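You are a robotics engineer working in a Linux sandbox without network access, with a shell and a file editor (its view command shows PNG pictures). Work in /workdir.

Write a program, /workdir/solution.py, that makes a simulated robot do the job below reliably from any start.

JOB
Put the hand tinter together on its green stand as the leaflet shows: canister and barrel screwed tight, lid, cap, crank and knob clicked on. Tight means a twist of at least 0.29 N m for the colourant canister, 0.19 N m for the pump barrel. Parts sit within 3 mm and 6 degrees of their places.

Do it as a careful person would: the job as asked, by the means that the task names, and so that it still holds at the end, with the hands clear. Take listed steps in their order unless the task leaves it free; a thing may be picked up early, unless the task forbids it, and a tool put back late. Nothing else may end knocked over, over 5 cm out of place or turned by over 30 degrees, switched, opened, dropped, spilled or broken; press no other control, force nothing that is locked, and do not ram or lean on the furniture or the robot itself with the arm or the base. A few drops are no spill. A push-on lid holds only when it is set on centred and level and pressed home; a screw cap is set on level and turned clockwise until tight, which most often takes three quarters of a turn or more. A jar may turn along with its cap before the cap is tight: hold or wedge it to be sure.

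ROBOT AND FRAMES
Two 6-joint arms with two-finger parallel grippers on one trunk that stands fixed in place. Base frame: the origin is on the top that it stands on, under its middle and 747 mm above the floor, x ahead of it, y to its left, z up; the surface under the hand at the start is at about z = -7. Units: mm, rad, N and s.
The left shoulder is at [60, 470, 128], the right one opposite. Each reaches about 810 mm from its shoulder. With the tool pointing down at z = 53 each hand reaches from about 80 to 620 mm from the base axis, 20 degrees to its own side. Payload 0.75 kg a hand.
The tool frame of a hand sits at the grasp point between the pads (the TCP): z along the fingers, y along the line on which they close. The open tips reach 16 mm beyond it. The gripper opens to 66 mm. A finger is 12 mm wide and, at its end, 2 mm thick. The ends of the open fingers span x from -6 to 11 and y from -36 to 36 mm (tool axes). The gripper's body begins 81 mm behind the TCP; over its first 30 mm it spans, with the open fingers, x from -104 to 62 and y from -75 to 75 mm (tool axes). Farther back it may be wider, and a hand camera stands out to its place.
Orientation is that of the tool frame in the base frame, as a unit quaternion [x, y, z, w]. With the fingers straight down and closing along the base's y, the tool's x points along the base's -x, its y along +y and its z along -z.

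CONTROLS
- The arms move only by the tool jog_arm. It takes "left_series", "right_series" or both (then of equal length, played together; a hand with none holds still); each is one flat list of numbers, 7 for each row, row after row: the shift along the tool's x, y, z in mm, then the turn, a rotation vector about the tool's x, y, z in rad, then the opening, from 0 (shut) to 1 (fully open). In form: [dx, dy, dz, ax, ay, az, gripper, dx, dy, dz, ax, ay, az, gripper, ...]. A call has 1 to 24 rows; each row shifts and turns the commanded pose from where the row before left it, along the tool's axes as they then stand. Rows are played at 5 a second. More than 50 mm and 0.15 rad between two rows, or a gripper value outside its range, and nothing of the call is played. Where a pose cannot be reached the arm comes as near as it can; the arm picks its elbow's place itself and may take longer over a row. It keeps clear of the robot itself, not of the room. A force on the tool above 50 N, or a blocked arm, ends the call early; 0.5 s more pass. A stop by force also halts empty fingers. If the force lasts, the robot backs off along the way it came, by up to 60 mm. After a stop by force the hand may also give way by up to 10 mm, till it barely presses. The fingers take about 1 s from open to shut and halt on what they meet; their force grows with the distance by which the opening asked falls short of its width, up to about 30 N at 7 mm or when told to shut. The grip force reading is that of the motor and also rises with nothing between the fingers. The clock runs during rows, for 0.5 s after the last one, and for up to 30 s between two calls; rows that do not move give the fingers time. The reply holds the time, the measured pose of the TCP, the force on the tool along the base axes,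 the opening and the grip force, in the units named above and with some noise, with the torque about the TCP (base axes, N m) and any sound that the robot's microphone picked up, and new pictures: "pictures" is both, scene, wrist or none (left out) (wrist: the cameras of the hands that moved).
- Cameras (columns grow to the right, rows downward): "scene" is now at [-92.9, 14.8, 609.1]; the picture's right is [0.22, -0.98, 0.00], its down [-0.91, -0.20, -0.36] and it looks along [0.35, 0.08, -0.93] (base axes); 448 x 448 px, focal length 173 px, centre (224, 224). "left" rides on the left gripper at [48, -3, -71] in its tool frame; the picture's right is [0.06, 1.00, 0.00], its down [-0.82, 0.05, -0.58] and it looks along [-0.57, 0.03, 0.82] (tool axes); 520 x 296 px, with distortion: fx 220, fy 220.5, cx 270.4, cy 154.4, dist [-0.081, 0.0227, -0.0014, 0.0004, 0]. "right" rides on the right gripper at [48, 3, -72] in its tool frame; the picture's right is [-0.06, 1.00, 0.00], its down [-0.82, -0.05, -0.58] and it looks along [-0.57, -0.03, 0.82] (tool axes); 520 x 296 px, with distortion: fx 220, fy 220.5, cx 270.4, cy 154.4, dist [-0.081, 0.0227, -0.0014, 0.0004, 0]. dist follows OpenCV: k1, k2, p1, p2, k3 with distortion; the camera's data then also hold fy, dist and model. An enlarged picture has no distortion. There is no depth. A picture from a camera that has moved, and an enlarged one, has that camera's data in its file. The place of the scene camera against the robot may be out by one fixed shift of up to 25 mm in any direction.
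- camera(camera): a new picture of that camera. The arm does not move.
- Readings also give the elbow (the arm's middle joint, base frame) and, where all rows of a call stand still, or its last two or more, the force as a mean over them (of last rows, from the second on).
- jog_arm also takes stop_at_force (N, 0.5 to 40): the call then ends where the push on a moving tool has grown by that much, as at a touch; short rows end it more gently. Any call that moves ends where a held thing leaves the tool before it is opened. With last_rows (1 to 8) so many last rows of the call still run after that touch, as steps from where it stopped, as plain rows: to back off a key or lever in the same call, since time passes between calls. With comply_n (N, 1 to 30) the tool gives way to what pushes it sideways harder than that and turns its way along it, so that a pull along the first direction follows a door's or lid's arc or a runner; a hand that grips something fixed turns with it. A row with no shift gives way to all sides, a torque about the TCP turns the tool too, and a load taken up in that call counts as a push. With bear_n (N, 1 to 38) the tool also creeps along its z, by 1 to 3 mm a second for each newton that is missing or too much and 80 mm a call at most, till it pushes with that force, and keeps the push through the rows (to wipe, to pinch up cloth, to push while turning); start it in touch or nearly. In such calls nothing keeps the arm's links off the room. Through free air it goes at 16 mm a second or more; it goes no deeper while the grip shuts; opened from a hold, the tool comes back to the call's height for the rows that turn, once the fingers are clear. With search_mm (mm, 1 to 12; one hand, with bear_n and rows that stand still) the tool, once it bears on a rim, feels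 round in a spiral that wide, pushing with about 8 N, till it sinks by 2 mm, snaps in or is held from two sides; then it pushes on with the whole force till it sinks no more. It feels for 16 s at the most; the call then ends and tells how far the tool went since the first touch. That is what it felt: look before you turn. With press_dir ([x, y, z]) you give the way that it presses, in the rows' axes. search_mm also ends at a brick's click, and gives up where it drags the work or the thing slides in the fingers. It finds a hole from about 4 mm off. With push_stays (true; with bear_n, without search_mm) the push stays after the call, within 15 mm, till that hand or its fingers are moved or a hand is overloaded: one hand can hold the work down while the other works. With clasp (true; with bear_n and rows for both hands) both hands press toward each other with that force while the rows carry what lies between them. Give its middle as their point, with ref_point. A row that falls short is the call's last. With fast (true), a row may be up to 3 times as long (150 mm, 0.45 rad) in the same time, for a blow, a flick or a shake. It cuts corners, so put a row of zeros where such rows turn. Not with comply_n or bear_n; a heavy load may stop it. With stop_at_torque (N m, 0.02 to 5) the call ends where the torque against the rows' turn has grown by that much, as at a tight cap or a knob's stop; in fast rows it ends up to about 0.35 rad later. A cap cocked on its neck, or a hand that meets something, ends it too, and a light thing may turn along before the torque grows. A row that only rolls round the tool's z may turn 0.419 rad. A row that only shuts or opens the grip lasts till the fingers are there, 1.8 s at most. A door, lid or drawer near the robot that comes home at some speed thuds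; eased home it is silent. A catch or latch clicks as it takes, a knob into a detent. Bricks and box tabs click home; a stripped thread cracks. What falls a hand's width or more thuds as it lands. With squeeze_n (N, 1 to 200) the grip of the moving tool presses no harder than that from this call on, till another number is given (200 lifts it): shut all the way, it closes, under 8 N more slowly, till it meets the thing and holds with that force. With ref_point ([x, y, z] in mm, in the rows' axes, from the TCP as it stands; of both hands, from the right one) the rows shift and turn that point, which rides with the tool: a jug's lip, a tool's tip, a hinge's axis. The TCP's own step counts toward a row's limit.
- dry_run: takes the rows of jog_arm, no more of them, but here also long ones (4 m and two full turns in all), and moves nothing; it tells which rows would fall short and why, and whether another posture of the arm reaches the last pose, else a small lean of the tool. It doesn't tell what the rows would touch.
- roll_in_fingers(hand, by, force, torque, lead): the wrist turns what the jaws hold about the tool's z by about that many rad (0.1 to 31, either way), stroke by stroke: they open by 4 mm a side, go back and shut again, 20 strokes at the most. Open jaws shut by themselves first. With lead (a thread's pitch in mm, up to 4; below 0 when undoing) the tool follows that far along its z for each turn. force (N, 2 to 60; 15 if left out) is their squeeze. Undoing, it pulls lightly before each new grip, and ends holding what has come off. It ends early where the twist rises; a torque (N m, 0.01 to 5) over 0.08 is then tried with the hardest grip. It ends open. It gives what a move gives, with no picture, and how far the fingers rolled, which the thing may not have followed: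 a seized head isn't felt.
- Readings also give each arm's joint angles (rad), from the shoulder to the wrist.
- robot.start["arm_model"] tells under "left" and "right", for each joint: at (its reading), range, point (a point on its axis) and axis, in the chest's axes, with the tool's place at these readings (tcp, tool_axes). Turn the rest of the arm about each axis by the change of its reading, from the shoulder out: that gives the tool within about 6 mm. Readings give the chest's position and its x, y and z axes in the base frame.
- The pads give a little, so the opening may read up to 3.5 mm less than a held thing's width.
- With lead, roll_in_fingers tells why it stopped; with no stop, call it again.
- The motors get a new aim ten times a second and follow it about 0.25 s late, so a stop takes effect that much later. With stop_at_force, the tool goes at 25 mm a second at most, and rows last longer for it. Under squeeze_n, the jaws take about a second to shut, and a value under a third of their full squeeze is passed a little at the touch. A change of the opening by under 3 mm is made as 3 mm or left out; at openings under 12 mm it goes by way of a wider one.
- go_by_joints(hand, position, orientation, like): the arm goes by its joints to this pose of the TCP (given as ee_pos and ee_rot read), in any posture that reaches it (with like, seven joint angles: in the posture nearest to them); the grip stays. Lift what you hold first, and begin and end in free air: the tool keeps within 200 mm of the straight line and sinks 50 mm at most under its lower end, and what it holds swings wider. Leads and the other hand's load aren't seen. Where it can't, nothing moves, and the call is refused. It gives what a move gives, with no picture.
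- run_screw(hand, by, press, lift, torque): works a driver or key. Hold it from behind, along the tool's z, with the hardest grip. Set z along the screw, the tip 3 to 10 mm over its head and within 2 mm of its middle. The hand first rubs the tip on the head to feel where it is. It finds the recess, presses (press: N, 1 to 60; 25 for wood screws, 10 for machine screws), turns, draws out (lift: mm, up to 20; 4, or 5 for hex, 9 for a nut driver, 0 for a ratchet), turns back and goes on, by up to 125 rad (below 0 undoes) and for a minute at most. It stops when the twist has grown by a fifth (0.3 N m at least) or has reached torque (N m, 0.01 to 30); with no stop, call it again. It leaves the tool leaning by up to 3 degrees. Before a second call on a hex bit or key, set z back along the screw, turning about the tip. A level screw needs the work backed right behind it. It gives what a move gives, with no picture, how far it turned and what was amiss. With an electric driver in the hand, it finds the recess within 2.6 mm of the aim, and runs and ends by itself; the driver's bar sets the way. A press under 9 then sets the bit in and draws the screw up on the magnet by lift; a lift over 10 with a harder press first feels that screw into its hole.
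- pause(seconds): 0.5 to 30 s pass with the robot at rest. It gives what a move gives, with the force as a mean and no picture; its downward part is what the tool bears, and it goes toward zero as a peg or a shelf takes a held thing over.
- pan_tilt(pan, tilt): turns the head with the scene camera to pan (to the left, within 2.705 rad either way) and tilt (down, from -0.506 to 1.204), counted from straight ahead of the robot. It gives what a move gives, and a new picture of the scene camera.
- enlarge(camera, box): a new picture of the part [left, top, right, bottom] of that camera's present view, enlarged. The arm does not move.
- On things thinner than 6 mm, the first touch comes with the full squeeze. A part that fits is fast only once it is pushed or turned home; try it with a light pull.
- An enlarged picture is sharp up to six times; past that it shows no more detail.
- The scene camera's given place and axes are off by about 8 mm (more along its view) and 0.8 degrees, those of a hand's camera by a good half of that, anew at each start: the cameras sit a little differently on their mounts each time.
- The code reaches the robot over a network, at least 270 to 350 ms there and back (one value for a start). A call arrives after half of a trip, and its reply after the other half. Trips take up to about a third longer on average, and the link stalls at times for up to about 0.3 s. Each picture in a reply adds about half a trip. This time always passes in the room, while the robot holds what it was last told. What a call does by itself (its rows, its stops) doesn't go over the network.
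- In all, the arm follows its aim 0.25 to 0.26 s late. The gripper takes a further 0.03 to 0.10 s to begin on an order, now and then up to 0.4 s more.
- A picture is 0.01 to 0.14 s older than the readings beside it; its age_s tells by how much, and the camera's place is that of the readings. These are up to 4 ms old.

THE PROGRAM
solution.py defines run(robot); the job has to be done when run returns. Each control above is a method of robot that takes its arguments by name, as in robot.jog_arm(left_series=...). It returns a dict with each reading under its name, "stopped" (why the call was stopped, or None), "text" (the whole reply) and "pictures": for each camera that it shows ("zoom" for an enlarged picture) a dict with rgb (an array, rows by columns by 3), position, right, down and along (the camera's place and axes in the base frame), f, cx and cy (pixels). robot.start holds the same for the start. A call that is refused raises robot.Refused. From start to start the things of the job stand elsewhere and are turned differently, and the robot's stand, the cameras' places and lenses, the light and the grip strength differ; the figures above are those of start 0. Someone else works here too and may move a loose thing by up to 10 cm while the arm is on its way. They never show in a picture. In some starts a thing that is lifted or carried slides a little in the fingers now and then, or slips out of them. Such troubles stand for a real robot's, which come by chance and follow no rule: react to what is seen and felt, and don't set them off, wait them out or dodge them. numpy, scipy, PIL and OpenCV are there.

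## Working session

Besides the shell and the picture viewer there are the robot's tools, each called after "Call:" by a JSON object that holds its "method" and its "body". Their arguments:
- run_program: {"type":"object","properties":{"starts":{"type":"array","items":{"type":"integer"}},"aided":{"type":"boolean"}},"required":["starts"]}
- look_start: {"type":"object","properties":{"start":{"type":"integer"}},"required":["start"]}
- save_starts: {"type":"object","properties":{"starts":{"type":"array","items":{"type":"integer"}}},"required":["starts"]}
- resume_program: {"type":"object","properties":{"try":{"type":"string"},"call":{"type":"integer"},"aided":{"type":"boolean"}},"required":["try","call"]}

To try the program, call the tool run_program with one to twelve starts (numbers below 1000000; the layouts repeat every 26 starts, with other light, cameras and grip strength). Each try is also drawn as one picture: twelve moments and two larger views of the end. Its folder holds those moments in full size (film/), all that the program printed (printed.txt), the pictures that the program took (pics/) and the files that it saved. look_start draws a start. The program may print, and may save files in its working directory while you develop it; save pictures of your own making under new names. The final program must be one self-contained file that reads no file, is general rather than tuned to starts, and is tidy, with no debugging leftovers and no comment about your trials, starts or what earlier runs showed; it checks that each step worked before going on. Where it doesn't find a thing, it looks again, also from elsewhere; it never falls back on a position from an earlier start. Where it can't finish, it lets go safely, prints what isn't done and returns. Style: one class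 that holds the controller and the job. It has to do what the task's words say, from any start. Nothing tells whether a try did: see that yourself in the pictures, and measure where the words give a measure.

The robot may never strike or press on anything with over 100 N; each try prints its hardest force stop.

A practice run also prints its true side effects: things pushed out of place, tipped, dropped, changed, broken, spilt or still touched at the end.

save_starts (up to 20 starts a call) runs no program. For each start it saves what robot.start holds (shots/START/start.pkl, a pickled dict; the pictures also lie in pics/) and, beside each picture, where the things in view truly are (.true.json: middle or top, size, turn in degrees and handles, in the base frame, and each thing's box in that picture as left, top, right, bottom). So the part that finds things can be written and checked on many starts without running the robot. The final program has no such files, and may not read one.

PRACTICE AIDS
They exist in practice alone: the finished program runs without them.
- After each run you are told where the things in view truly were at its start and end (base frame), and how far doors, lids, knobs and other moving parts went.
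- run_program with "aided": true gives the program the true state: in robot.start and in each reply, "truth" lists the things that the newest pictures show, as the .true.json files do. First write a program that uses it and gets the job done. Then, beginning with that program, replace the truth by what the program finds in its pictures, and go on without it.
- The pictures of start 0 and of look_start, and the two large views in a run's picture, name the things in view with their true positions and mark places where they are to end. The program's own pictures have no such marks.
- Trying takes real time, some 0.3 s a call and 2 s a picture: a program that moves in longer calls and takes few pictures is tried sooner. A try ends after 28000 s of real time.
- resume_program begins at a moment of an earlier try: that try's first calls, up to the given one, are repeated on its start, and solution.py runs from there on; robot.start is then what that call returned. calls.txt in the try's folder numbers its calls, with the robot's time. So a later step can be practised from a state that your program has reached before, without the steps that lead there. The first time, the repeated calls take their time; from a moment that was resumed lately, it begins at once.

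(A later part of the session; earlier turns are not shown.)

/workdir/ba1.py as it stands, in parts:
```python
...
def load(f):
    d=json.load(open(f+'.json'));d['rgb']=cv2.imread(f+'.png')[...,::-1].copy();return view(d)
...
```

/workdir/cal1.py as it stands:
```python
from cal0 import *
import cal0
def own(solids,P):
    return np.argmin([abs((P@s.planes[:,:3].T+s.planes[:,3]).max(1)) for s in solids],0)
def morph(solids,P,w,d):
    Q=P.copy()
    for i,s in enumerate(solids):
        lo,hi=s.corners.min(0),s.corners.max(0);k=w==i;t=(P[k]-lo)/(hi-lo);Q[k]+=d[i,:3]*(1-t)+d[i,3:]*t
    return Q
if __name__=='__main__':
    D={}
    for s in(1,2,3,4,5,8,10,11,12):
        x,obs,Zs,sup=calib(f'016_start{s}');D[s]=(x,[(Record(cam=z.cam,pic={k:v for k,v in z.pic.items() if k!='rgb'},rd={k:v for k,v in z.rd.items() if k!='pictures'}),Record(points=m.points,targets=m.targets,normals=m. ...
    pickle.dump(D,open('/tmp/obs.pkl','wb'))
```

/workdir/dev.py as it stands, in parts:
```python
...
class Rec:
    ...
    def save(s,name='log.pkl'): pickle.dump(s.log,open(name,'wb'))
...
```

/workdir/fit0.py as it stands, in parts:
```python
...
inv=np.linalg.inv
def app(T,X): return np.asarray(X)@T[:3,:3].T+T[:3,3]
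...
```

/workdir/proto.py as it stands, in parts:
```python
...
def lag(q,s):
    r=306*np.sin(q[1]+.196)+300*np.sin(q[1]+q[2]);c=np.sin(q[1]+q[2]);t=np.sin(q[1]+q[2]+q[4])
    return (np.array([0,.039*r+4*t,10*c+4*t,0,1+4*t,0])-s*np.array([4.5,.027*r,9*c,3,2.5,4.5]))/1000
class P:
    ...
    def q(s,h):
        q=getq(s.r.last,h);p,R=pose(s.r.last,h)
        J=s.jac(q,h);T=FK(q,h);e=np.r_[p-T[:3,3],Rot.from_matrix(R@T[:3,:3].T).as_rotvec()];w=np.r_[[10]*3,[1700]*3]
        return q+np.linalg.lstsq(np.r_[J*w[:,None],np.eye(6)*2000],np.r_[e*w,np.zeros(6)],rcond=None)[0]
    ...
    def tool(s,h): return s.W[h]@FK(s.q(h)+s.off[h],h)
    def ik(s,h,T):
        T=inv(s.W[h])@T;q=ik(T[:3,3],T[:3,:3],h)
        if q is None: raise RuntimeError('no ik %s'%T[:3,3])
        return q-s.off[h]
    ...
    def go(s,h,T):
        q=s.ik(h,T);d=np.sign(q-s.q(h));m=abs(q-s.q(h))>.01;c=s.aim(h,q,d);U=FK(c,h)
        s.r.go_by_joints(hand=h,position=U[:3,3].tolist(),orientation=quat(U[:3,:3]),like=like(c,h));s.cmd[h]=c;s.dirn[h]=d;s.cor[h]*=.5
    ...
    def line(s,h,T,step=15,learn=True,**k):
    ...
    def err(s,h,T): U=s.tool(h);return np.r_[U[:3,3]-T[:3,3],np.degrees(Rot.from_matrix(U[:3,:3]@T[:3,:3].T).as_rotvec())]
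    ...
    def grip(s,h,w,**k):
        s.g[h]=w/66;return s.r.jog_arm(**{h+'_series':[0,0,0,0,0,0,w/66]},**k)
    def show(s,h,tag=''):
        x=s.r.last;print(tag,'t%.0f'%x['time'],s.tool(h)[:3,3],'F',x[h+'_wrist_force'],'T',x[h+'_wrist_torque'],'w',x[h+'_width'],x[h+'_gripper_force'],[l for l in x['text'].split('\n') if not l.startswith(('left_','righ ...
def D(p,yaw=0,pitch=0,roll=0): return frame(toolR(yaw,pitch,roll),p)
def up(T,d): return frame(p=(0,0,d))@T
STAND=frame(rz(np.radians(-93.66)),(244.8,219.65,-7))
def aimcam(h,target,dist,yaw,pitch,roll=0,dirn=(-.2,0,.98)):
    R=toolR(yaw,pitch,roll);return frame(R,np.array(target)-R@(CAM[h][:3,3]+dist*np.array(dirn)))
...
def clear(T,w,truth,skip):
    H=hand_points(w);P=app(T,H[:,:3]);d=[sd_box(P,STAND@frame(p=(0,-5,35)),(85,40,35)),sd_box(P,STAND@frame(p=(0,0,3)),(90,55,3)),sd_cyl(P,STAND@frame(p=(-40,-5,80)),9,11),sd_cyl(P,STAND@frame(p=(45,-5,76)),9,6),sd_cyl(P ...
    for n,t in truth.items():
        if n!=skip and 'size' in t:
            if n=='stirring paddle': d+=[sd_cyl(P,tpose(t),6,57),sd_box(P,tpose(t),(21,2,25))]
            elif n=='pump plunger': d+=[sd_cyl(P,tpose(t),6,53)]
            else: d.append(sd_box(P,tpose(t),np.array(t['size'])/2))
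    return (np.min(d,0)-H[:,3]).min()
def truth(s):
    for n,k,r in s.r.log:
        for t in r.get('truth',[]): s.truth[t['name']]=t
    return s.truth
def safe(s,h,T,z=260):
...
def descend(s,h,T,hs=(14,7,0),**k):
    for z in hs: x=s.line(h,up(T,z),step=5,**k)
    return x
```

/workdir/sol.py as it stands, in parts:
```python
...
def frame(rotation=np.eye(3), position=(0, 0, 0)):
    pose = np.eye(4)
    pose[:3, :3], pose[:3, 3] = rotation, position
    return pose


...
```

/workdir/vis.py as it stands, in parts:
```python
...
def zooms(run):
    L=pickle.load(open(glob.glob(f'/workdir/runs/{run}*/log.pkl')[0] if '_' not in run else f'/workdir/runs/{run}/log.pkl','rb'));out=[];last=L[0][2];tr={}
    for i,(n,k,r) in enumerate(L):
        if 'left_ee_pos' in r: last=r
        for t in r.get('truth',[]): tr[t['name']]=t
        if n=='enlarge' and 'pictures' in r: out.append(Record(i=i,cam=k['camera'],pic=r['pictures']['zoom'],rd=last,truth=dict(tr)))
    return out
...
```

```bash
cd /workdir && python3 -c "
import json,glob
for t in json.load(open('shots/0/pics/000_scene.true.json'))['things']: print(t)
"; cat mont.py; cat dims0.py; python3 - <<'E'
from vis import *
for z in zooms('014'): print(z.i,z.cam,z.pic['rgb'].shape)
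E
```

```text
{'name': 'canister seal', 'centre': [108.0, 219.0, -3.0], 'size': [38.0, 38.0, 8.0], 'yaw': 175.0, 'tilt': 0, 'foot_top_z': [-7.0, 1.0], 'box': [177, 219, 187, 229]}
{'name': 'stirring paddle', 'centre': [330.0, 59.0, 53.0], 'size': [42.0, 12.0, 113.0], 'yaw': -94.0, 'tilt': 0, 'foot_top_z': [-3.0, 110.0], 'box': [229, 165, 240, 183]}
{'name': 'pump valve', 'centre': [259.0, 96.0, 5.0], 'size': [16.0, 16.0, 24.0], 'yaw': 145.0, 'tilt': 0, 'foot_top_z': [-7.0, 17.0]}
{'name': 'pump plunger', 'centre': [326.0, -6.0, 50.0], 'size': [23.0, 23.0, 106.0], 'yaw': -94.0, 'tilt': 0, 'foot_top_z': [-3.0, 103.0], 'box': [247, 170, 254, 188]}
{'name': 'dose collar', 'centre': [431.0, 124.0, 0.0], 'size': [24.0, 24.0, 14.0], 'yaw': -102.0, 'tilt': 0, 'foot_top_z': [-7.0, 7.0], 'box': [221, 159, 227, 165]}
{'name': 'colourant canister', 'centre': [74.0, 133.0, 21.0], 'size': [56.0, 56.0, 105.0], 'yaw': 30.0, 'tilt': 90, 'foot_top_z': [-7.0, 49.0], 'box': [190, 218, 212, 251]}
{'name': 'canister lid', 'centre': [403.0, 389.0, 1.0], 'size': [58.0, 58.0, 17.0], 'yaw': -79.0, 'tilt': 0, 'foot_top_z': [-7.0, 10.0], 'box': [158, 151, 172, 162]}
{'name': 'stirring crank', 'centre': [167.0, 374.0, 1.0], 'size': [52.0, 22.0, 27.0], 'yaw': -126.0, 'tilt': 90, 'foot_top_z': [-13.0, 16.0], 'box': [145, 196, 156, 209]}
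{'name': 'pump barrel', 'centre': [218.0, -85.0, 10.0], 'size': [36.0, 36.0, 95.0], 'yaw': -91.0, 'tilt': 93, 'foot_top_z': [-10.0, 30.0], 'box': [252, 205, 278, 218]}
{'name': 'barrel cap', 'centre': [145.0, 1.0, 1.0], 'size': [34.0, 34.0, 17.0], 'yaw': 88.0, 'tilt': 0, 'foot_top_z': [-7.0, 10.0], 'box': [235, 221, 244, 230]}
{'name': 'plunger knob', 'centre': [315.0, 148.0, 6.0], 'size': [30.0, 30.0, 26.0], 'yaw': 84.0, 'tilt': 0, 'foot_top_z': [-7.0, 19.0], 'box': [209, 177, 216, 185]}
{'name': 'leaflet', 'centre': [544.0, -561.0, 125.0], 'size': [420.0, 193.0, 265.0], 'yaw': -94.0, 'tilt': 0, 'foot_top_z': [-7.0, 258.0], 'box': [331, 87, 448, 198]}
{'name': 'teal t-shirt', 'centre': [323.0, -337.0, 24.0], 'corners': [[225.0, -280.0, -4.0], [363.0, -458.0, 1.0], [418.0, -388.0, -6.0], [259.0, -234.0, -4.0]], 'top_z': 104.0, 'own_corners': [[244.0, -337.0, -6.0], [316.0, -333.0, -6.0], [366.0, -439.0, -6.0], [273.0, -257.0, -6.0]], 'lies_open': 0.2, 'neck': [405.0, -365.0, -3.0], 'box': [303, 176, 362, 225]}
{'name': 'leaflet', 'centre': [600.0, 272.0, 125.0], 'size': [420.0, 193.0, 265.0], 'yaw': -95.0, 'tilt': 0, 'foot_top_z': [-7.0, 258.0], 'box': [146, 48, 255, 156]}
import sys,cv2,numpy as np
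def mont(files,out,cols=2,scale=1.0):
    ims=[cv2.imread(f) if isinstance(f,str) else f for f in files]
    ims=[cv2.resize(i,None,fx=scale,fy=scale,interpolation=cv2.INTER_CUBIC) for i in ims]
    h=max(i.shape[0] for i in ims);w=max(i.shape[1] for i in ims)
    rows=(len(ims)+cols-1)//cols
    M=np.zeros((rows*h,cols*w,3),np.uint8)
    for k,i in enumerate(ims):
        y,x=(k//cols)*h,(k%cols)*w
        M[y:y+i.shape[0],x:x+i.shape[1]]=i
        if isinstance(files[k],str): cv2.putText(M,files[k].split('/')[-1][:-4],(x+3,y+12),0,0.4,(0,255,255),1)
    cv2.imwrite(out,M)
if __name__=='__main__':
    mont(sys.argv[4:],sys.argv[1],int(sys.argv[2]),float(sys.argv[3]))
from cal1 import *
def dimfit(solids,fits,fix):
    n=6*len(solids);H=np.zeros((n,n));g=np.zeros(n)
    for f in fits:
        ms=f.matches;ws=[own(solids,m.points) for m in ms]
        def r(p): return np.concatenate([((project(m.view,apply(f.pose@twist(p[:6]),morph(solids,m.points,w,p[6:].reshape(-1,6))))-m.targets)*m.normals).sum(1)*np.sqrt(m.weight) for m,w in zip(ms,ws)])
        r0=r(np.zeros(n+6));J=np.array([(r(e*1e-4)-r0)/1e-4 for e in np.eye(n+6)]).T
        A=J[:,:6];K=inv(A.T@A+np.diag(getattr(f,'prior',np.full(6,1e-3))))@A.T
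        H+=J[:,6:].T@(J[:,6:]-A@K@J[:,6:]);g-=J[:,6:].T@(r0-A@K@r0)
    # (dr,dz0,dz1) per solid
    B=np.kron(np.eye(len(solids)),np.array([[-1,-1,0,1,1,0],[0,0,1,0,0,0],[0,0,0,0,0,1]]).T)
    pr=np.ones(3*len(solids));pr[fix]=1e6
    return np.linalg.solve(B.T@H@B+np.diag(pr),B.T@g).reshape(-1,3)
if __name__=='__main__':
  ims=[]
  for run,items in(('013_start0',(('seal',0,[0]),('lid',4,[3]),('valve',20,[3]),('paddle',24,[0]))),('014_start0',(('knob',5,[3]),('collar',8,[0]),('cap',11,[3])))):
    Zs=zooms(run)
    for name,i,fix in items:
        fits=[];S=SHAPES[name]
        for z in (Zs[i+2:i+4] if run[2]=='3' else Zs[i+1:i+3]):
            v=make_view(z.pic,given_pose(z.pic));tool=forward('left',joints_in(z.rd,'left')+np.radians([-.49,0,-.11,1.73,1.46,-1.72]));t=z.truth[NAMES[name]]
            w=z.rd['left_width'];off={'seal':14.3,'lid':19.7,'valve':20.9,'paddle':53.5,'knob':24.9,'collar':19.4,'cap':19.2}[name]
            best=None
            for dx in(-12,0,12):
              for dz in(-12,0,12):
                T=shift(dx,0,dz)@tool@shift(2,0,off)@turn(Y,np.pi)@turn(Z,-34*DEG*(name=='paddle'))@shift(*-middle_of(S))
                f=refine([v],body(S,T),[],[10,10,10,.05,.05,.1],6)
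                if best is None or f.support*f.shown>best.support*best.shown: best=f
            f=best;v.hidden_by=[body(fingers(w),f.pose@shift(*middle_of(S))@turn(Z,34*DEG*(name=='paddle'))@turn(Y,np.pi)@shift(-2,0,-off))]
            f=refine([v],f,[],[10,10,10,.05,.05,.1],1.5);fits.append(f);ims.append(draw(v,[f],1))
        print(name,[round(f.support,2) for f in fits],dimfit(S,fits,fix).round(2).tolist())
  mont(ims,'/tmp/m1.png',3)
3 left (295, 520, 3)
6 left (295, 520, 3)
9 left (295, 520, 3)
12 left (295, 520, 3)
15 left (295, 520, 3)
24 left (295, 520, 3)
32 right (295, 520, 3)
35 right (295, 520, 3)
54 left (295, 520, 3)
62 right (295, 520, 3)
65 right (295, 520, 3)
84 left (295, 520, 3)
92 right (295, 520, 3)
95 right (295, 520, 3)
114 left (295, 520, 3)
123 right (295, 520, 3)
126 right (295, 520, 3)
129 right (295, 520, 3)
```

```bash
cd /workdir && cat > mech.py <<'E'
from proto import *
h='left';TIP=17.5;PX=3
def tr(s,name,cam='scene'):
    s.r.camera(camera=cam);t=truth(s)[name];return t
def rel(s,name,cam='left'):
    t=tr(s,name,cam);p=app(inv(STAND),t['centre'])+[0,5,0]
    print('   TRUTH',name,'stand',p,'tool',app(inv(s.tool(h)),t['centre']),'yaw',t['yaw'],'tilt',t['tilt'],t['foot_top_z'],flush=True);return t
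def SP(x,z): return app(STAND,(x,-5,z))
def pick(s,name,ztip,dia,yaws=range(-180,180,10),sq=200,xy=None):
    t=truth(s)[name];w=min(66,dia+16);best=None
    for yaw in yaws:
        T=D([*(t['centre'][:2] if xy is None else xy),-7+ztip+TIP],yaw)@frame(p=(-PX,0,0))
        try: q=s.ik(h,T)
        except RuntimeError: continue
        sc=min(clear(T,w,s.truth,name),15)-abs(q[5])
        if best is None or sc>best[0]: best=(sc,T,yaw)
    sc,T,yaw=best;print(name,sc,yaw)
    s.grip(h,w);safe(s,h,up(T,25),z=190);descend(s,h,T);print(s.err(h,T))
    s.grip(h,0,squeeze_n=sq);s.show(h,'grip');s.line(h,up(T,30),step=8);return T
def jog(s,rows,**k):
    x=s.r.jog_arm(left_series=[float(a) for r in rows for a in r],**k);s.show(h,'jog %s'%k);return x
def sync(s): s.cmd[h]=s.q(h)-lag(s.q(h),s.dirn[h]);s.go(h,s.tool(h))
E
cat > solution.py <<'E'
import sys; sys.path.insert(0,'/workdir')
from mech import *
def run(robot):
    s=P(robot);s.truth={};truth(s)
    try:
        pick(s,'canister seal',1.5,38,sq=10)
        T=D(SP(-40,70+1.5+TIP),-50)@frame(p=(-PX,0,0))
        safe(s,h,up(T,45),z=160);descend(s,h,up(T,26),(12,6,0));rel(s,'canister seal');s.r.enlarge(camera=h,box=[140,40,400,188])
        for z in(20,14,8,3,0): s.line(h,up(T,z),step=5,learn=False);s.show(h,'z%d'%z)
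        s.grip(h,54,squeeze_n=200);s.line(h,up(T,50));rel(s,'canister seal')
        # canister
        t=truth(s)['colourant canister'];c=np.array(t['centre'])
        s.go(h,aimcam(h,c,230,-80,10));s.r.enlarge(camera=h,box=[100,0,440,200])
    finally: s.r.save()
E
```

```text
(no output)
```

Call:
{"method": "run_program", "body": {"starts": [0], "aided": true}}

```text
start 0: the program ran to its end; ended at 34 s after 26 calls; force stops 0; side effects: none; picture: runs/017_start0/film.png
truly, at the start (base frame, mm): canister seal middle [108.0, 219.0, -3.0], turned 175.0 degrees; stirring paddle middle [330.0, 59.0, 53.0], turned -94.0 degrees; pump valve middle [259.0, 96.0, 5.0], turned 145.0 degrees; pump plunger middle [326.0, -6.0, 50.0], turned -94.0 degrees; dose collar middle [431.0, 124.0, 0.0], turned -102.0 degrees; colourant canister middle [74.0, 133.0, 21.0], turned 30.0 degrees; canister lid middle [403.0, 389.0, 1.0], turned -79.0 degrees; stirring crank middle [167.0, 374.0, 1.0], turned -126.0 degrees; pump barrel middle [218.0, -85.0, 10.0], turned -91.0 degrees; barrel cap middle [145.0, 1.0, 1.0], turned 88.0 degrees; plunger knob middle [315.0, 148.0, 6.0], turned 84.0 degrees; leaflet middle [544.0, -561.0, 125.0], turned -94.0 degrees; teal t-shirt middle [323.0, -337.0, 24.0], its own corners (two of the hem, then the upper outer ends) [[244.0, -337.0, -6.0], [316.0, -333.0, -6.0], [366.0, -439.0, -6.0], [273.0, -257.0, -6.0]], the middle of its top edge [405.0, -365.0, -3.0], 20% lying open; leaflet middle [600.0, 272.0, 125.0], turned -95.0 degrees
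truly, at the end (base frame, mm): canister seal middle [243.0, 260.0, 67.0], turned -155.0 degrees; stirring paddle middle [330.0, 59.0, 53.0], turned -94.0 degrees; pump valve middle [259.0, 96.0, 5.0], turned 145.0 degrees; pump plunger middle [326.0, -6.0, 50.0], turned -94.0 degrees; dose collar middle [431.0, 124.0, 0.0], turned -102.0 degrees; colourant canister middle [74.0, 133.0, 21.0], turned 30.0 degrees; canister lid middle [403.0, 389.0, 1.0], turned -79.0 degrees; pump barrel middle [218.0, -85.0, 10.0], turned -91.0 degrees; barrel cap middle [145.0, 1.0, 1.0], turned 88.0 degrees; plunger knob middle [315.0, 148.0, 6.0], turned 84.0 degrees; leaflet middle [544.0, -561.0, 125.0], turned -94.0 degrees; teal t-shirt middle [323.0, -337.0, 24.0], its own corners (two of the hem, then the upper outer ends) [[244.0, -337.0, -6.0], [316.0, -333.0, -6.0], [366.0, -439.0, -6.0], [273.0, -257.0, -6.0]], the middle of its top edge [405.0, -365.0, -3.0], 20% lying open
canister seal 14.972588026342372 -80
[-0.5 -0.3 -0.4  0.1  0.2  0.1]
grip t12 [109.1 216.2  11.3] F [-0.3, 0.5, 6.9] T [-0.05, -0.02, 0.0] w 35.1 8.3 []
   TRUTH canister seal stand [-40.2   0.6 101. ] tool [ 2.8  0.2 14.8] yaw -155.0 tilt 1 [90.0, 98.0]
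z20 t23 [244.5 257.3 101.2] F [0.4, -1.0, 2.2] T [0.03, 0.03, -0.02] w 34.8 8.8 []
z14 t24 [244.5 257.2  95.8] F [0.8, -0.4, 2.2] T [0.02, 0.0, 0.02] w 35.4 10.0 []
z8 t26 [245.  257.1  90. ] F [1.0, -0.2, 1.8] T [0.02, 0.08, -0.05] w 36.4 9.2 []
z3 t27 [245.1 257.3  84.1] F [-0.3, -0.8, 2.3] T [0.05, 0.02, 0.03] w 36.4 9.2 []
z0 t28 [245.  257.2  82.6] F [-0.7, -0.7, 2.3] T [0.1, 0.01, -0.05] w 36.4 9.2 []
   TRUTH canister seal stand [-40.2   0.6  74. ] tool [ 3.8  0.5 65.3] yaw -155.0 tilt 0 [63.0, 71.0]
```

```bash
cd /workdir && cat runs/017*/calls.txt | tail -5; ls runs/017*/pics; python3 mont.py /tmp/m.png 2 1.3 runs/017*/pics/*zoom.png
```

```text
22 29.5 s jog_arm
23 31.1 s jog_arm
24 31.4 s camera
25 33.3 s go_by_joints
26 33.6 s enlarge
000_left.json
000_left.png
000_right.json
000_right.png
000_scene.json
000_scene.png
018_left.json
018_left.png
019_zoom.json
019_zoom.png
029_left.json
029_left.png
032_zoom.json
032_zoom.png
```

View /tmp/m.png

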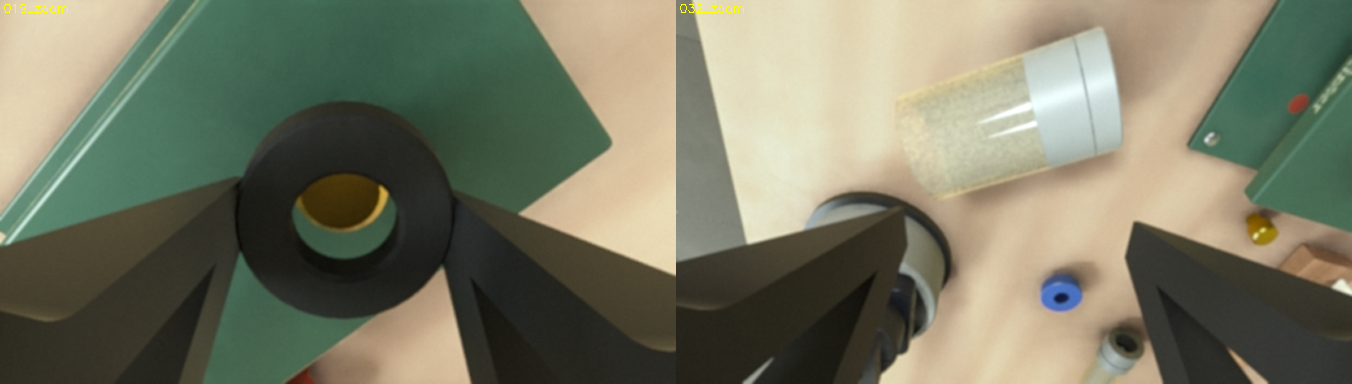

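```bash
cd /workdir && cat >> mech.py <<'E'
def lying(c,head,half):
    # part frame (origin at its foot) lying with its top toward head
    return frame(rz(np.radians(head))@ry(np.pi/2),c)@frame(p=(0,0,-half))
def options(s,Pp,Pt,hz,name,w,thetas=(35,45,55),spins=range(0,360,15)):
    out=[]
    for th in thetas:
        for roll in(0,180):
            G=frame(p=(0,0,hz))@frame(ry(np.radians(180-th))@rz(np.radians(roll)))@frame(p=(-PX,0,-6))
            A=Pp@G
            try: q=s.ik(h,A);s.ik(h,up(A,120))
            except RuntimeError: continue
            ca=clear(A,w,s.truth,name)
            for sp in spins:
                B=Pt@frame(rz(np.radians(sp)))@G
                try: q2=s.ik(h,B);s.ik(h,up(B,50))
                except RuntimeError: continue
                out.append((min(ca,10)+min(clear(B,w,s.truth,name),10)-abs(q-q2).max()-abs(q2[3])*2+3*min(q2[4],.8),th,roll,sp,A,B,q,q2))
    out.sort(key=lambda o:-o[0]);return out
def inhand(s,name):
    t=rel(s,name);return app(inv(s.tool(h)),t['centre'])
E
cat > solution.py <<'E'
import sys; sys.path.insert(0,'/workdir')
from mech import *
def run(robot):
    s=P(robot);s.truth={};truth(s);sync(s);name='colourant canister'
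    try:
        t=tr(s,name);Pp=lying(t['centre'],-150,52.5);Pt=frame(p=SP(-40,91))
        o=options(s,Pp,Pt,62,name,66)[0];print(o[:4],o[6:]);A,B=o[4:6]
        s.grip(h,66);safe(s,h,A@frame(p=(0,0,-45)),z=160);s.line(h,A@frame(p=(0,0,-15)),step=8);s.line(h,A,step=5);print(s.err(h,A));s.r.enlarge(camera=h,box=[70,0,470,228])
        s.grip(h,0);s.show(h,'grip');s.line(h,up(A,40),step=10);s.line(h,up(A,130),step=30);s.show(h,'lift')
        s.go(h,up(B,60));s.line(h,up(B,25),step=6);t=rel(s,name);s.r.enlarge(camera=h,box=[70,0,470,228])
        d=np.r_[Pt[:2,3]-t['centre'][:2],0];B=frame(p=d)@B;print('corr',d)
        for z in(15,8,2,-3,-8,-12,-16):
            s.line(h,up(B,z),step=5,learn=z>5);s.show(h,'z%d'%z)
            if z<5: rel(s,name)
            if s.r.last['left_wrist_force'][2]>12: break
        s.r.enlarge(camera=h,box=[70,0,470,228]);s.grip(h,66);s.line(h,s.tool(h)@frame(p=(0,0,-60)));rel(s,name)
    finally: s.r.save()
E
```

```text
(no output)
```

Call:
{"method": "resume_program", "body": {"try": "017_start0", "call": 25, "aided": true}}

```text
start 0: the program crashed; ended at 49 s after 11 calls; force stops 0; side effects: tinter canister is still touched; picture: runs/018_start0/film.png
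truly, at the start (base frame, mm): canister seal middle [108.0, 219.0, -3.0], turned 175.0 degrees; stirring paddle middle [330.0, 59.0, 53.0], turned -94.0 degrees; pump valve middle [259.0, 96.0, 5.0], turned 145.0 degrees; pump plunger middle [326.0, -6.0, 50.0], turned -94.0 degrees; dose collar middle [431.0, 124.0, 0.0], turned -102.0 degrees; colourant canister middle [74.0, 133.0, 21.0], turned 30.0 degrees; canister lid middle [403.0, 389.0, 1.0], turned -79.0 degrees; stirring crank middle [167.0, 374.0, 1.0], turned -126.0 degrees; pump barrel middle [218.0, -85.0, 10.0], turned -91.0 degrees; barrel cap middle [145.0, 1.0, 1.0], turned 88.0 degrees; plunger knob middle [315.0, 148.0, 6.0], turned 84.0 degrees; leaflet middle [544.0, -561.0, 125.0], turned -94.0 degrees; teal t-shirt middle [323.0, -337.0, 24.0], its own corners (two of the hem, then the upper outer ends) [[244.0, -337.0, -6.0], [316.0, -333.0, -6.0], [366.0, -439.0, -6.0], [273.0, -257.0, -6.0]], the middle of its top edge [405.0, -365.0, -3.0], 20% lying open; leaflet middle [600.0, 272.0, 125.0], turned -95.0 degrees
truly, at the end (base frame, mm): stirring paddle middle [330.0, 59.0, 53.0], turned -94.0 degrees; pump valve middle [259.0, 96.0, 5.0], turned 145.0 degrees; pump plunger middle [326.0, -6.0, 50.0], turned -94.0 degrees; dose collar middle [431.0, 124.0, 0.0], turned -102.0 degrees; colourant canister middle [73.0, 134.0, 151.0], turned -26.0 degrees; canister lid middle [403.0, 389.0, 1.0], turned -79.0 degrees; stirring crank middle [167.0, 374.0, 1.0], turned -126.0 degrees; pump barrel middle [218.0, -85.0, 10.0], turned -91.0 degrees; barrel cap middle [145.0, 1.0, 1.0], turned 88.0 degrees; plunger knob middle [315.0, 148.0, 6.0], turned 84.0 degrees; leaflet middle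 [544.0, -561.0, 125.0], turned -94.0 degrees; teal t-shirt middle [323.0, -337.0, 24.0], its own corners (two of the hem, then the upper outer ends) [[244.0, -337.0, -6.0], [316.0, -333.0, -6.0], [366.0, -439.0, -6.0], [273.0, -257.0, -6.0]], the middle of its top edge [405.0, -365.0, -3.0], 20% lying open
(np.float64(1.2934710105466656), 55, 180, 165) (array([-1.8,  0.4,  1.8,  0.4,  1.3, -2.5]), array([-0.6,  0.3,  1.7, -0.4,  2. , -0.3]))
[-0.  -0.8  0.5  0.1  0.  -0.2]
grip t46 [ 65.5 126.9  27.2] F [0.0, -1.0, 0.8] T [0.02, -0.02, -0.05] w 54.6 29.4 []
lift t49 [ 63.8 128.2 158.8] F [0.3, -0.1, -3.2] T [-0.05, 0.08, 0.06] w 54.6 29.5 []
Traceback (most recent call last):
  File "solution.py", line 10, in run
    s.go(h,up(B,60));s.line(h,up(B,25),step=6);t=rel(s,name);s.r.enlarge(camera=h,box=[70,0,470,228])
    ~~~~^^^^^^^^^^^^
  File "/workdir/proto.py", line 29, in go
    q=s.ik(h,T);d=np.sign(q-s.q(h));m=abs(q-s.q(h))>.01;c=s.aim(h,q,d);U=FK(c,h)
  File "/workdir/proto.py", line 23, in ik
    if q is None: raise RuntimeError('no ik %s'%T[:3,3])
                  ^^^^^^^^^^^^^^^^^^^^^^^^^^^^^^^^^^^^^^
RuntimeError: no ik [244.5 260.5 205.3]
```

```bash
cd /workdir && sed -i 's/s.ik(h,up(B,50))/s.ik(h,up(B,62))/; s/+3\*min(q2\[4\],.8)/+3*min(q2[4],.8)-3*max(q2[4]-1.7,0)/' mech.py
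```

```text
(no output)
```

Call:
{"method": "resume_program", "body": {"try": "017_start0", "call": 25, "aided": true}}

```text
start 0: the program ran to its end; ended at 66 s after 27 calls; force stops 0; side effects: none; picture: runs/019_start0/film.png
truly, at the start (base frame, mm): canister seal middle [108.0, 219.0, -3.0], turned 175.0 degrees; stirring paddle middle [330.0, 59.0, 53.0], turned -94.0 degrees; pump valve middle [259.0, 96.0, 5.0], turned 145.0 degrees; pump plunger middle [326.0, -6.0, 50.0], turned -94.0 degrees; dose collar middle [431.0, 124.0, 0.0], turned -102.0 degrees; colourant canister middle [74.0, 133.0, 21.0], turned 30.0 degrees; canister lid middle [403.0, 389.0, 1.0], turned -79.0 degrees; stirring crank middle [167.0, 374.0, 1.0], turned -126.0 degrees; pump barrel middle [218.0, -85.0, 10.0], turned -91.0 degrees; barrel cap middle [145.0, 1.0, 1.0], turned 88.0 degrees; plunger knob middle [315.0, 148.0, 6.0], turned 84.0 degrees; leaflet middle [544.0, -561.0, 125.0], turned -94.0 degrees; teal t-shirt middle [323.0, -337.0, 24.0], its own corners (two of the hem, then the upper outer ends) [[244.0, -337.0, -6.0], [316.0, -333.0, -6.0], [366.0, -439.0, -6.0], [273.0, -257.0, -6.0]], the middle of its top edge [405.0, -365.0, -3.0], 20% lying open; leaflet middle [600.0, 272.0, 125.0], turned -95.0 degrees
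truly, at the end (base frame, mm): stirring paddle middle [330.0, 59.0, 53.0], turned -94.0 degrees; pump valve middle [259.0, 96.0, 5.0], turned 145.0 degrees; pump plunger middle [326.0, -6.0, 50.0], turned -94.0 degrees; dose collar middle [431.0, 124.0, 0.0], turned -102.0 degrees; colourant canister middle [243.0, 260.0, 129.0], turned 27.0 degrees; canister lid middle [403.0, 389.0, 1.0], turned -79.0 degrees; stirring crank middle [167.0, 374.0, 1.0], turned -126.0 degrees; pump barrel middle [218.0, -85.0, 10.0], turned -91.0 degrees; barrel cap middle [145.0, 1.0, 1.0], turned 88.0 degrees; plunger knob middle [315.0, 148.0, 6.0], turned 84.0 degrees; leaflet middle [544.0, -561.0, 125.0], turned -94.0 degrees; teal t-shirt middle [323.0, -337.0, 24.0], its own corners (two of the hem, then the upper outer ends) [[244.0, -337.0, -6.0], [316.0, -333.0, -6.0], [366.0, -439.0, -6.0], [273.0, -257.0, -6.0]], the middle of its top edge [405.0, -365.0, -3.0], 20% lying open; leaflet middle [600.0, 272.0, 125.0], turned -95.0 degrees
(np.float64(0.9234322154921948), 55, 180, 210) (array([-1.8,  0.4,  1.8,  0.4,  1.3, -2.5]), array([-0.4,  0.1,  2. , -0.7,  1.7, -0.7]))
[-0.  -1.3  0.1 -0.1  0.  -0.1]
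grip t46 [ 65.5 126.3  27. ] F [-0.1, -1.1, 2.3] T [0.0, 0.01, -0.04] w 54.6 29.3 []
lift t49 [ 63.9 128.4 158.7] F [0.3, -0.2, -3.2] T [-0.05, 0.08, 0.05] w 54.6 29.9 []
   TRUTH colourant canister stand [-44.3   2.4 163. ] tool [-9.6  0.7 11.2] yaw 27.0 tilt 2 [103.0, 210.0]
corr [-2.6 -4.1  0. ]
z15 t56 [244.6 261.3 161. ] F [0.8, -0.8, 1.7] T [0.08, 0.01, -0.02] w 54.6 30.1 []
z8 t58 [245.6 258.2 154.7] F [0.3, -0.1, 1.3] T [0.07, -0.02, -0.04] w 54.6 29.5 []
z2 t59 [245.  258.  149.4] F [0.3, -0.7, 1.5] T [0.0, 0.09, 0.03] w 54.6 29.7 []
   TRUTH colourant canister stand [-36.   -1.1 143. ] tool [-8.5  0.3 11.3] yaw 28.0 tilt 1 [82.0, 189.0]
z-3 t60 [244.3 257.6 148.6] F [-1.3, 1.5, 11.0] T [0.24, 0.01, 0.05] w 54.6 30.1 []
   TRUTH colourant canister stand [-36.   -1.1 142. ] tool [-9.2  0.3 10.7] yaw 28.0 tilt 1 [82.0, 188.0]
z-8 t62 [243.3 256.5 147.8] F [-0.5, 1.4, 14.8] T [0.27, 0.25, -0.02] w 54.6 29.9 []
   TRUTH colourant canister stand [-35.  -2. 142.] tool [-8.7  0.5 10. ] yaw 28.0 tilt 2 [81.0, 188.0]
   TRUTH colourant canister stand [-40.2   0.6 136. ] tool [-10.5   4.6  66.3] yaw 27.0 tilt 0 [77.0, 182.0]
```

```bash
cd /workdir && tail -2 runs/019*/calls.txt; cat > solution.py <<'E'
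import sys; sys.path.insert(0,'/workdir')
from mech import *
def run(robot):
    s=P(robot);s.truth={};truth(s);sync(s);name='colourant canister'
    try:
        T=D(SP(-40,189-28+TIP),-50)
        s.line(h,up(s.tool(h),25));s.go(h,up(T,60));descend(s,h,T,(45,30,15,0));print(s.err(h,T));s.r.enlarge(camera=h,box=[70,0,470,228])
        for i in range(5):
            x=s.r.roll_in_fingers(hand=h,by=3.14,force=20,torque=.36,lead=3);s.show(h,'roll');print({k:v for k,v in x.items() if not k.startswith(('left','right','text','pictures','truth','chest'))},s.q(h));rel(s,name)
    finally: s.r.save()
E
```

```text
51 65.8 s jog_arm
52 66.1 s camera
```

Call:
{"method": "resume_program", "body": {"try": "019_start0", "call": 52, "aided": true}}

```text
start 0: the program ran to its end; ended at 166 s after 18 calls; force stops 0; side effects: none; picture: runs/020_start0/film.png
truly, at the start (base frame, mm): canister seal middle [108.0, 219.0, -3.0], turned 175.0 degrees; stirring paddle middle [330.0, 59.0, 53.0], turned -94.0 degrees; pump valve middle [259.0, 96.0, 5.0], turned 145.0 degrees; pump plunger middle [326.0, -6.0, 50.0], turned -94.0 degrees; dose collar middle [431.0, 124.0, 0.0], turned -102.0 degrees; colourant canister middle [74.0, 133.0, 21.0], turned 30.0 degrees; canister lid middle [403.0, 389.0, 1.0], turned -79.0 degrees; stirring crank middle [167.0, 374.0, 1.0], turned -126.0 degrees; pump barrel middle [218.0, -85.0, 10.0], turned -91.0 degrees; barrel cap middle [145.0, 1.0, 1.0], turned 88.0 degrees; plunger knob middle [315.0, 148.0, 6.0], turned 84.0 degrees; leaflet middle [544.0, -561.0, 125.0], turned -94.0 degrees; teal t-shirt middle [323.0, -337.0, 24.0], its own corners (two of the hem, then the upper outer ends) [[244.0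, -337.0, -6.0], [316.0, -333.0, -6.0], [366.0, -439.0, -6.0], [273.0, -257.0, -6.0]], the middle of its top edge [405.0, -365.0, -3.0], 20% lying open; leaflet middle [600.0, 272.0, 125.0], turned -95.0 degrees
truly, at the end (base frame, mm): stirring paddle middle [330.0, 59.0, 53.0], turned -94.0 degrees; pump valve middle [259.0, 96.0, 5.0], turned 145.0 degrees; pump plunger middle [326.0, -6.0, 50.0], turned -94.0 degrees; dose collar middle [431.0, 124.0, 0.0], turned -102.0 degrees; colourant canister middle [243.0, 260.0, 124.0], turned -148.0 degrees; canister lid middle [403.0, 389.0, 1.0], turned -79.0 degrees; stirring crank middle [167.0, 374.0, 1.0], turned -126.0 degrees; pump barrel middle [218.0, -85.0, 10.0], turned -91.0 degrees; barrel cap middle [145.0, 1.0, 1.0], turned 88.0 degrees; plunger knob middle [315.0, 148.0, 6.0], turned 84.0 degrees; leaflet middle [544.0, -561.0, 125.0], turned -94.0 degrees; teal t-shirt middle [323.0, -337.0, 24.0], its own corners (two of the hem, then the upper outer ends) [[244.0, -337.0, -6.0], [316.0, -333.0, -6.0], [366.0, -439.0, -6.0], [273.0, -257.0, -6.0]], the middle of its top edge [405.0, -365.0, -3.0], 20% lying open; leaflet middle [600.0, 272.0, 125.0], turned -95.0 degrees
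[ 0.4  0.   0.6  0.  -0.2 -0. ]
roll t95 [241.7 259.1 168.9] F [-0.9, 1.5, -1.5] T [0.06, -0.02, 0.03] w 66.0 0.1 ['fingers rolled: 3.142', 'strokes: 3']
{'stopped': None, 'time': 94.6, 'head pan, tilt': [0.216, 1.201], 'fingers rolled': 3.142, 'strokes': 3} [-0.9 -0.2  2.  -0.   1.3  0. ]
   TRUTH colourant canister stand [-40.2   0.6 135. ] tool [-1.2  1.2 40.9] yaw -151.0 tilt 0 [76.0, 181.0]
roll t112 [241.5 258.2 168.2] F [1.3, -1.8, 0.3] T [0.01, -0.04, 0.06] w 66.0 0.0 ['fingers rolled: 3.142', 'strokes: 3']
{'stopped': None, 'time': 112.3, 'head pan, tilt': [0.216, 1.201], 'fingers rolled': 3.142, 'strokes': 3} [-0.9 -0.3  2.1 -0.   1.3  0. ]
   TRUTH colourant canister stand [-40.2   0.6 134. ] tool [ 0.2  2.4 41.2] yaw 30.0 tilt 0 [75.0, 180.0]
roll t130 [242.5 258.6 165.6] F [-1.4, 1.1, -0.3] T [0.04, 0.01, 0.03] w 66.0 0.1 ['fingers rolled: 3.142', 'strokes: 3']
{'stopped': None, 'time': 129.8, 'head pan, tilt': [0.216, 1.201], 'fingers rolled': 3.142, 'strokes': 3} [-0.9 -0.2  2.1 -0.   1.3  0. ]
   TRUTH colourant canister stand [-40.2   0.6 133. ] tool [ 0.3  1.4 39.6] yaw -149.0 tilt 0 [74.0, 179.0]
roll t148 [242.  260.4 164.4] F [0.4, -1.3, 1.1] T [0.06, 0.02, 0.01] w 66.0 0.0 ['fingers rolled: 3.142', 'strokes: 3']
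{'stopped': None, 'time': 147.5, 'head pan, tilt': [0.216, 1.201], 'fingers rolled': 3.142, 'strokes': 3} [-0.8 -0.3  2.1 -0.   1.3  0. ]
   TRUTH colourant canister stand [-40.2   0.6 132. ] tool [-0.8  0.9 39.4] yaw 31.0 tilt 0 [73.0, 178.0]
roll t166 [242.3 261.  162.3] F [-0.9, 1.2, -1.2] T [-0.03, 0.07, 0.05] w 66.0 0.0 ['fingers rolled: 3.142', 'strokes: 3']
{'stopped': None, 'time': 165.8, 'head pan, tilt': [0.216, 1.201], 'fingers rolled': 3.142, 'strokes': 3} [-0.8 -0.3  2.1 -0.   1.3 -0. ]
   TRUTH colourant canister stand [-40.2   0.6 131. ] tool [-1.4 -0.1 38.3] yaw -148.0 tilt 0 [72.0, 177.0]
```

```bash
cd /workdir && tail -2 runs/020*/calls.txt; cat > solution.py <<'E'
import sys; sys.path.insert(0,'/workdir')
from mech import *
def run(robot):
    s=P(robot);s.truth={};truth(s);name='colourant canister'
    try:
        for i in range(3):
            x=s.r.roll_in_fingers(hand=h,by=6.28,force=20,torque=.36,lead=2);s.show(h,'roll');print(x['text'][:300],s.q(h));rel(s,name)
            if i==1: break
        s.r.enlarge(camera=h,box=[70,0,470,228])
        s.g[h]=1;sync(s);s.grip(h,0);s.show(h,'grip')
        for i in range(8):
            x=jog(s,[[0,0,0,0,0,.02,0]]*2+[[0,0,0,0,0,0,0]]*2);print(s.q(h)[5].round(4),x.get('left_mean force'));t=tr(s,name,'left');print(t['yaw'])
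            if x['left_wrist_torque'][2]>.7: break
        s.grip(h,66);rel(s,name)
    finally: s.r.save()
E
```

```text
69 165.8 s roll_in_fingers
70 166.1 s camera
```

Call:
{"method": "resume_program", "body": {"try": "020_start0", "call": 70, "aided": true}}

```text
start 0: the program ran to its end; ended at 240 s after 13 calls; force stops 0; side effects: none; picture: runs/021_start0/film.png
truly, at the start (base frame, mm): canister seal middle [108.0, 219.0, -3.0], turned 175.0 degrees; stirring paddle middle [330.0, 59.0, 53.0], turned -94.0 degrees; pump valve middle [259.0, 96.0, 5.0], turned 145.0 degrees; pump plunger middle [326.0, -6.0, 50.0], turned -94.0 degrees; dose collar middle [431.0, 124.0, 0.0], turned -102.0 degrees; colourant canister middle [74.0, 133.0, 21.0], turned 30.0 degrees; canister lid middle [403.0, 389.0, 1.0], turned -79.0 degrees; stirring crank middle [167.0, 374.0, 1.0], turned -126.0 degrees; pump barrel middle [218.0, -85.0, 10.0], turned -91.0 degrees; barrel cap middle [145.0, 1.0, 1.0], turned 88.0 degrees; plunger knob middle [315.0, 148.0, 6.0], turned 84.0 degrees; leaflet middle [544.0, -561.0, 125.0], turned -94.0 degrees; teal t-shirt middle [323.0, -337.0, 24.0], its own corners (two of the hem, then the upper outer ends) [[244.0, -337.0, -6.0], [316.0, -333.0, -6.0], [366.0, -439.0, -6.0], [273.0, -257.0, -6.0]], the middle of its top edge [405.0, -365.0, -3.0], 20% lying open; leaflet middle [600.0, 272.0, 125.0], turned -95.0 degrees
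truly, at the end (base frame, mm): stirring paddle middle [330.0, 59.0, 53.0], turned -94.0 degrees; pump plunger middle [326.0, -6.0, 50.0], turned -94.0 degrees; dose collar middle [431.0, 124.0, 0.0], turned -102.0 degrees; colourant canister middle [243.0, 260.0, 123.0], turned 21.0 degrees; canister lid middle [403.0, 389.0, 1.0], turned -79.0 degrees; stirring crank middle [167.0, 374.0, 1.0], turned -126.0 degrees; pump barrel middle [218.0, -85.0, 10.0], turned -91.0 degrees; barrel cap middle [145.0, 1.0, 1.0], turned 88.0 degrees; plunger knob middle [315.0, 148.0, 6.0], turned 84.0 degrees; leaflet middle [544.0, -561.0, 125.0], turned -94.0 degrees; teal t-shirt middle [323.0, -337.0, 24.0], its own corners (two of the hem, then the upper outer ends) [[244.0, -337.0, -6.0], [316.0, -333.0, -6.0], [366.0, -439.0, -6.0], [273.0, -257.0, -6.0]], the middle of its top edge [405.0, -365.0, -3.0], 20% lying open; leaflet middle [600.0, 272.0, 125.0], turned -95.0 degrees
roll t198 [242.1 259.8 162.8] F [-0.3, 0.3, -0.5] T [0.03, 0.01, -0.01] w 65.5 0.0 ['fingers rolled: 2.985', 'strokes: 4', 'stopped: the twist at the wrist rose to the torque asked for']
time: 197.7
left_ee_pos: [238.6, 255.9, 160.7]
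left_ee_rot: [0.509, 0.86, -0.022, 0.015]
left_wrist_force: [-0.3, 0.3, -0.5]
left_mean force: [0.19, 0.08, -0.16]
left_wrist_torque: [0.03, 0.01, -0.01]
left_width: 65.5
left_gripper_force: 0.0
left_joint angles: [0.853, -0.264, 0.0, 2.08, 0.033, 1.285 [-0.9 -0.3  2.1 -0.   1.3  0.2]
   TRUTH colourant canister stand [-40.2   0.6 130. ] tool [ 0.1  0.8 39.8] yaw 21.0 tilt 0 [71.0, 176.0]
roll t231 [241.6 255.3 157.5] F [0.6, -0.8, 1.5] T [0.0, 0.03, -0.05] w 66.0 0.1 ['fingers rolled: 0.175', 'strokes: 2', 'stopped: the twist at the wrist rose to the torque asked for']
time: 230.6
left_ee_pos: [238.0, 251.4, 155.4]
left_ee_rot: [0.78, 0.625, -0.015, 0.016]
left_wrist_force: [0.6, -0.8, 1.5]
left_mean force: [0.93, -0.88, 0.17]
left_wrist_torque: [0.0, 0.03, -0.05]
left_width: 66.0
left_gripper_force: 0.1
left_joint angles: [0.866, -0.241, 0.0, 2.077, 0.033, 1.276, [-0.9 -0.2  2.1 -0.   1.3  0.9]
   TRUTH colourant canister stand [-40.2   0.6 130. ] tool [ 4.8  0.4 34.5] yaw 21.0 tilt 0 [71.0, 176.0]
grip t234 [241.6 255.7 156.5] F [0.2, 0.4, -0.2] T [0.1, 0.3, -0.01] w 54.1 29.7 []
jog {} t236 [241.7 255.5 156.4] F [-3.8, 1.1, 0.8] T [0.09, 0.02, 0.7] w 54.1 29.4 []
0.9441 [-3.22, 0.81, -0.3]
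21.0
jog {} t238 [241.3 254.6 156.3] F [-3.8, 0.2, 0.7] T [-0.07, -0.19, 0.87] w 54.1 30.0 []
0.9785 [-3.45, -0.33, 0.73]
21.0
   TRUTH colourant canister stand [-40.2   0.6 130. ] tool [ 5.1 -0.9 33.4] yaw 21.0 tilt 0 [71.0, 176.0]
```

```bash
cd /workdir
tail -2 runs/021*/calls.txt; python3 - <<'E'
import pickle
L=pickle.load(open('/workdir/runs/021_start0/log.pkl','rb'))
for n,k,r in L:
    if n=='roll_in_fingers': print(r['stopped'],[k for k in r if not k.startswith(('left','right'))])
E
cat > solution.py <<'E'
import sys; sys.path.insert(0,'/workdir')
from mech import *
def run(robot):
    s=P(robot);s.truth={};truth(s);name='stirring paddle';sync(s)
    try:
        s.line(h,up(s.tool(h),70));tr(s,name)
        T=pick(s,name,4+113-26,12,yaws=[-94,-4]);s.line(h,up(T,60),step=10);s.line(h,up(T,210),step=40);s.show(h,'lift');t=rel(s,name)
        a=np.degrees(np.arctan2(T[1,1],T[0,1]))-90
        B=D(SP(-40,183+87+TIP),a)@frame(p=(-PX,0,0));s.line(h,up(B,25),step=40);s.line(h,up(B,12),step=5);t=rel(s,name);s.r.enlarge(camera=h,box=[140,40,400,188])
        for z in(0,-20,-40,-55,-65,-72,-78,-83,-88,-93,-98,-103,-108):
            s.line(h,up(B,z),step=5,learn=z>-60);s.show(h,'z%d'%z)
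            if z<-60: rel(s,name)
            if s.r.last['left_wrist_force'][2]>12: break
        s.r.enlarge(camera=h,box=[140,40,400,188]);s.grip(h,26);rel(s,name);s.line(h,up(s.tool(h),50));rel(s,name);s.r.enlarge(camera=h,box=[140,40,400,188])
    finally: s.r.save()
E
```

```text
82 239.6 s jog_arm
83 239.9 s camera
the twist at the wrist rose to the torque asked for ['stopped', 'text', 'time', 'chest position', 'chest axes', 'head pan, tilt', 'fingers rolled', 'strokes', 'truth', 'pictures']
the twist at the wrist rose to the torque asked for ['stopped', 'text', 'time', 'chest position', 'chest axes', 'head pan, tilt', 'fingers rolled', 'strokes', 'truth', 'pictures']
```

Call:
{"method": "resume_program", "body": {"try": "021_start0", "call": 83, "aided": true}}

```text
start 0: the program crashed; ended at 257 s after 12 calls; force stops 0; side effects: tinter paddle is still touched; picture: runs/022_start0/film.png
truly, at the start (base frame, mm): canister seal middle [108.0, 219.0, -3.0], turned 175.0 degrees; stirring paddle middle [330.0, 59.0, 53.0], turned -94.0 degrees; pump valve middle [259.0, 96.0, 5.0], turned 145.0 degrees; pump plunger middle [326.0, -6.0, 50.0], turned -94.0 degrees; dose collar middle [431.0, 124.0, 0.0], turned -102.0 degrees; colourant canister middle [74.0, 133.0, 21.0], turned 30.0 degrees; canister lid middle [403.0, 389.0, 1.0], turned -79.0 degrees; stirring crank middle [167.0, 374.0, 1.0], turned -126.0 degrees; pump barrel middle [218.0, -85.0, 10.0], turned -91.0 degrees; barrel cap middle [145.0, 1.0, 1.0], turned 88.0 degrees; plunger knob middle [315.0, 148.0, 6.0], turned 84.0 degrees; leaflet middle [544.0, -561.0, 125.0], turned -94.0 degrees; teal t-shirt middle [323.0, -337.0, 24.0], its own corners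 (two of the hem, then the upper outer ends) [[244.0, -337.0, -6.0], [316.0, -333.0, -6.0], [366.0, -439.0, -6.0], [273.0, -257.0, -6.0]], the middle of its top edge [405.0, -365.0, -3.0], 20% lying open; leaflet middle [600.0, 272.0, 125.0], turned -95.0 degrees
truly, at the end (base frame, mm): stirring paddle middle [330.0, 57.0, 119.0], turned -94.0 degrees; pump plunger middle [326.0, -6.0, 50.0], turned -94.0 degrees; dose collar middle [431.0, 124.0, 0.0], turned -102.0 degrees; colourant canister middle [243.0, 260.0, 123.0], turned 21.0 degrees; canister lid middle [403.0, 389.0, 1.0], turned -79.0 degrees; stirring crank middle [167.0, 374.0, 1.0], turned -126.0 degrees; pump barrel middle [218.0, -85.0, 10.0], turned -91.0 degrees; barrel cap middle [145.0, 1.0, 1.0], turned 88.0 degrees; plunger knob middle [315.0, 148.0, 6.0], turned 84.0 degrees; leaflet middle [544.0, -561.0, 125.0], turned -94.0 degrees; teal t-shirt middle [323.0, -337.0, 24.0], its own corners (two of the hem, then the upper outer ends) [[244.0, -337.0, -6.0], [316.0, -333.0, -6.0], [366.0, -439.0, -6.0], [273.0, -257.0, -6.0]], the middle of its top edge [405.0, -365.0, -3.0], 20% lying open; leaflet middle [600.0, 272.0, 125.0], turned -95.0 degrees
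stirring paddle 14.326490582084134 -94
[-0.2  1.  -2.8  0.1 -0.   0.3]
grip t253 [329.7  57.   98.2] F [1.1, -2.3, 1.0] T [0.0, 0.05, -0.01] w 10.7 30.0 []
Traceback (most recent call last):
  File "solution.py", line 7, in run
    T=pick(s,name,4+113-26,12,yaws=[-94,-4]);s.line(h,up(T,60),step=10);s.line(h,up(T,210),step=40);s.show(h,'lift');t=rel(s,name)
                                                                        ~~~~~~^^^^^^^^^^^^^^^^^^^^^
  File "/workdir/proto.py", line 48, in line
    q=s.ik(h,frame(A[:3,:3]@Rot.from_rotvec(e[3:]*i/n).as_matrix(),A[:3,3]+e[:3]*i/n));m=abs(q-last)>np.array([.5,.6,.6,1.2,1.2,4])/1000
  File "/workdir/proto.py", line 23, in ik
    if q is None: raise RuntimeError('no ik %s'%T[:3,3])
                  ^^^^^^^^^^^^^^^^^^^^^^^^^^^^^^^^^^^^^^
RuntimeError: no ik [325.1  59.3 312. ]
```

```bash
cd /workdir && sed -i 's/s.line(h,up(T,210),step=40);s.show(h,.lift.);t=rel(s,name)/s.line(h,up(T,120),step=40);s.line(h,frame(p=(-50,100,210))@T,step=40);s.show(h,"lift");t=rel(s,name)/' solution.py
```

```text
(no output)
```

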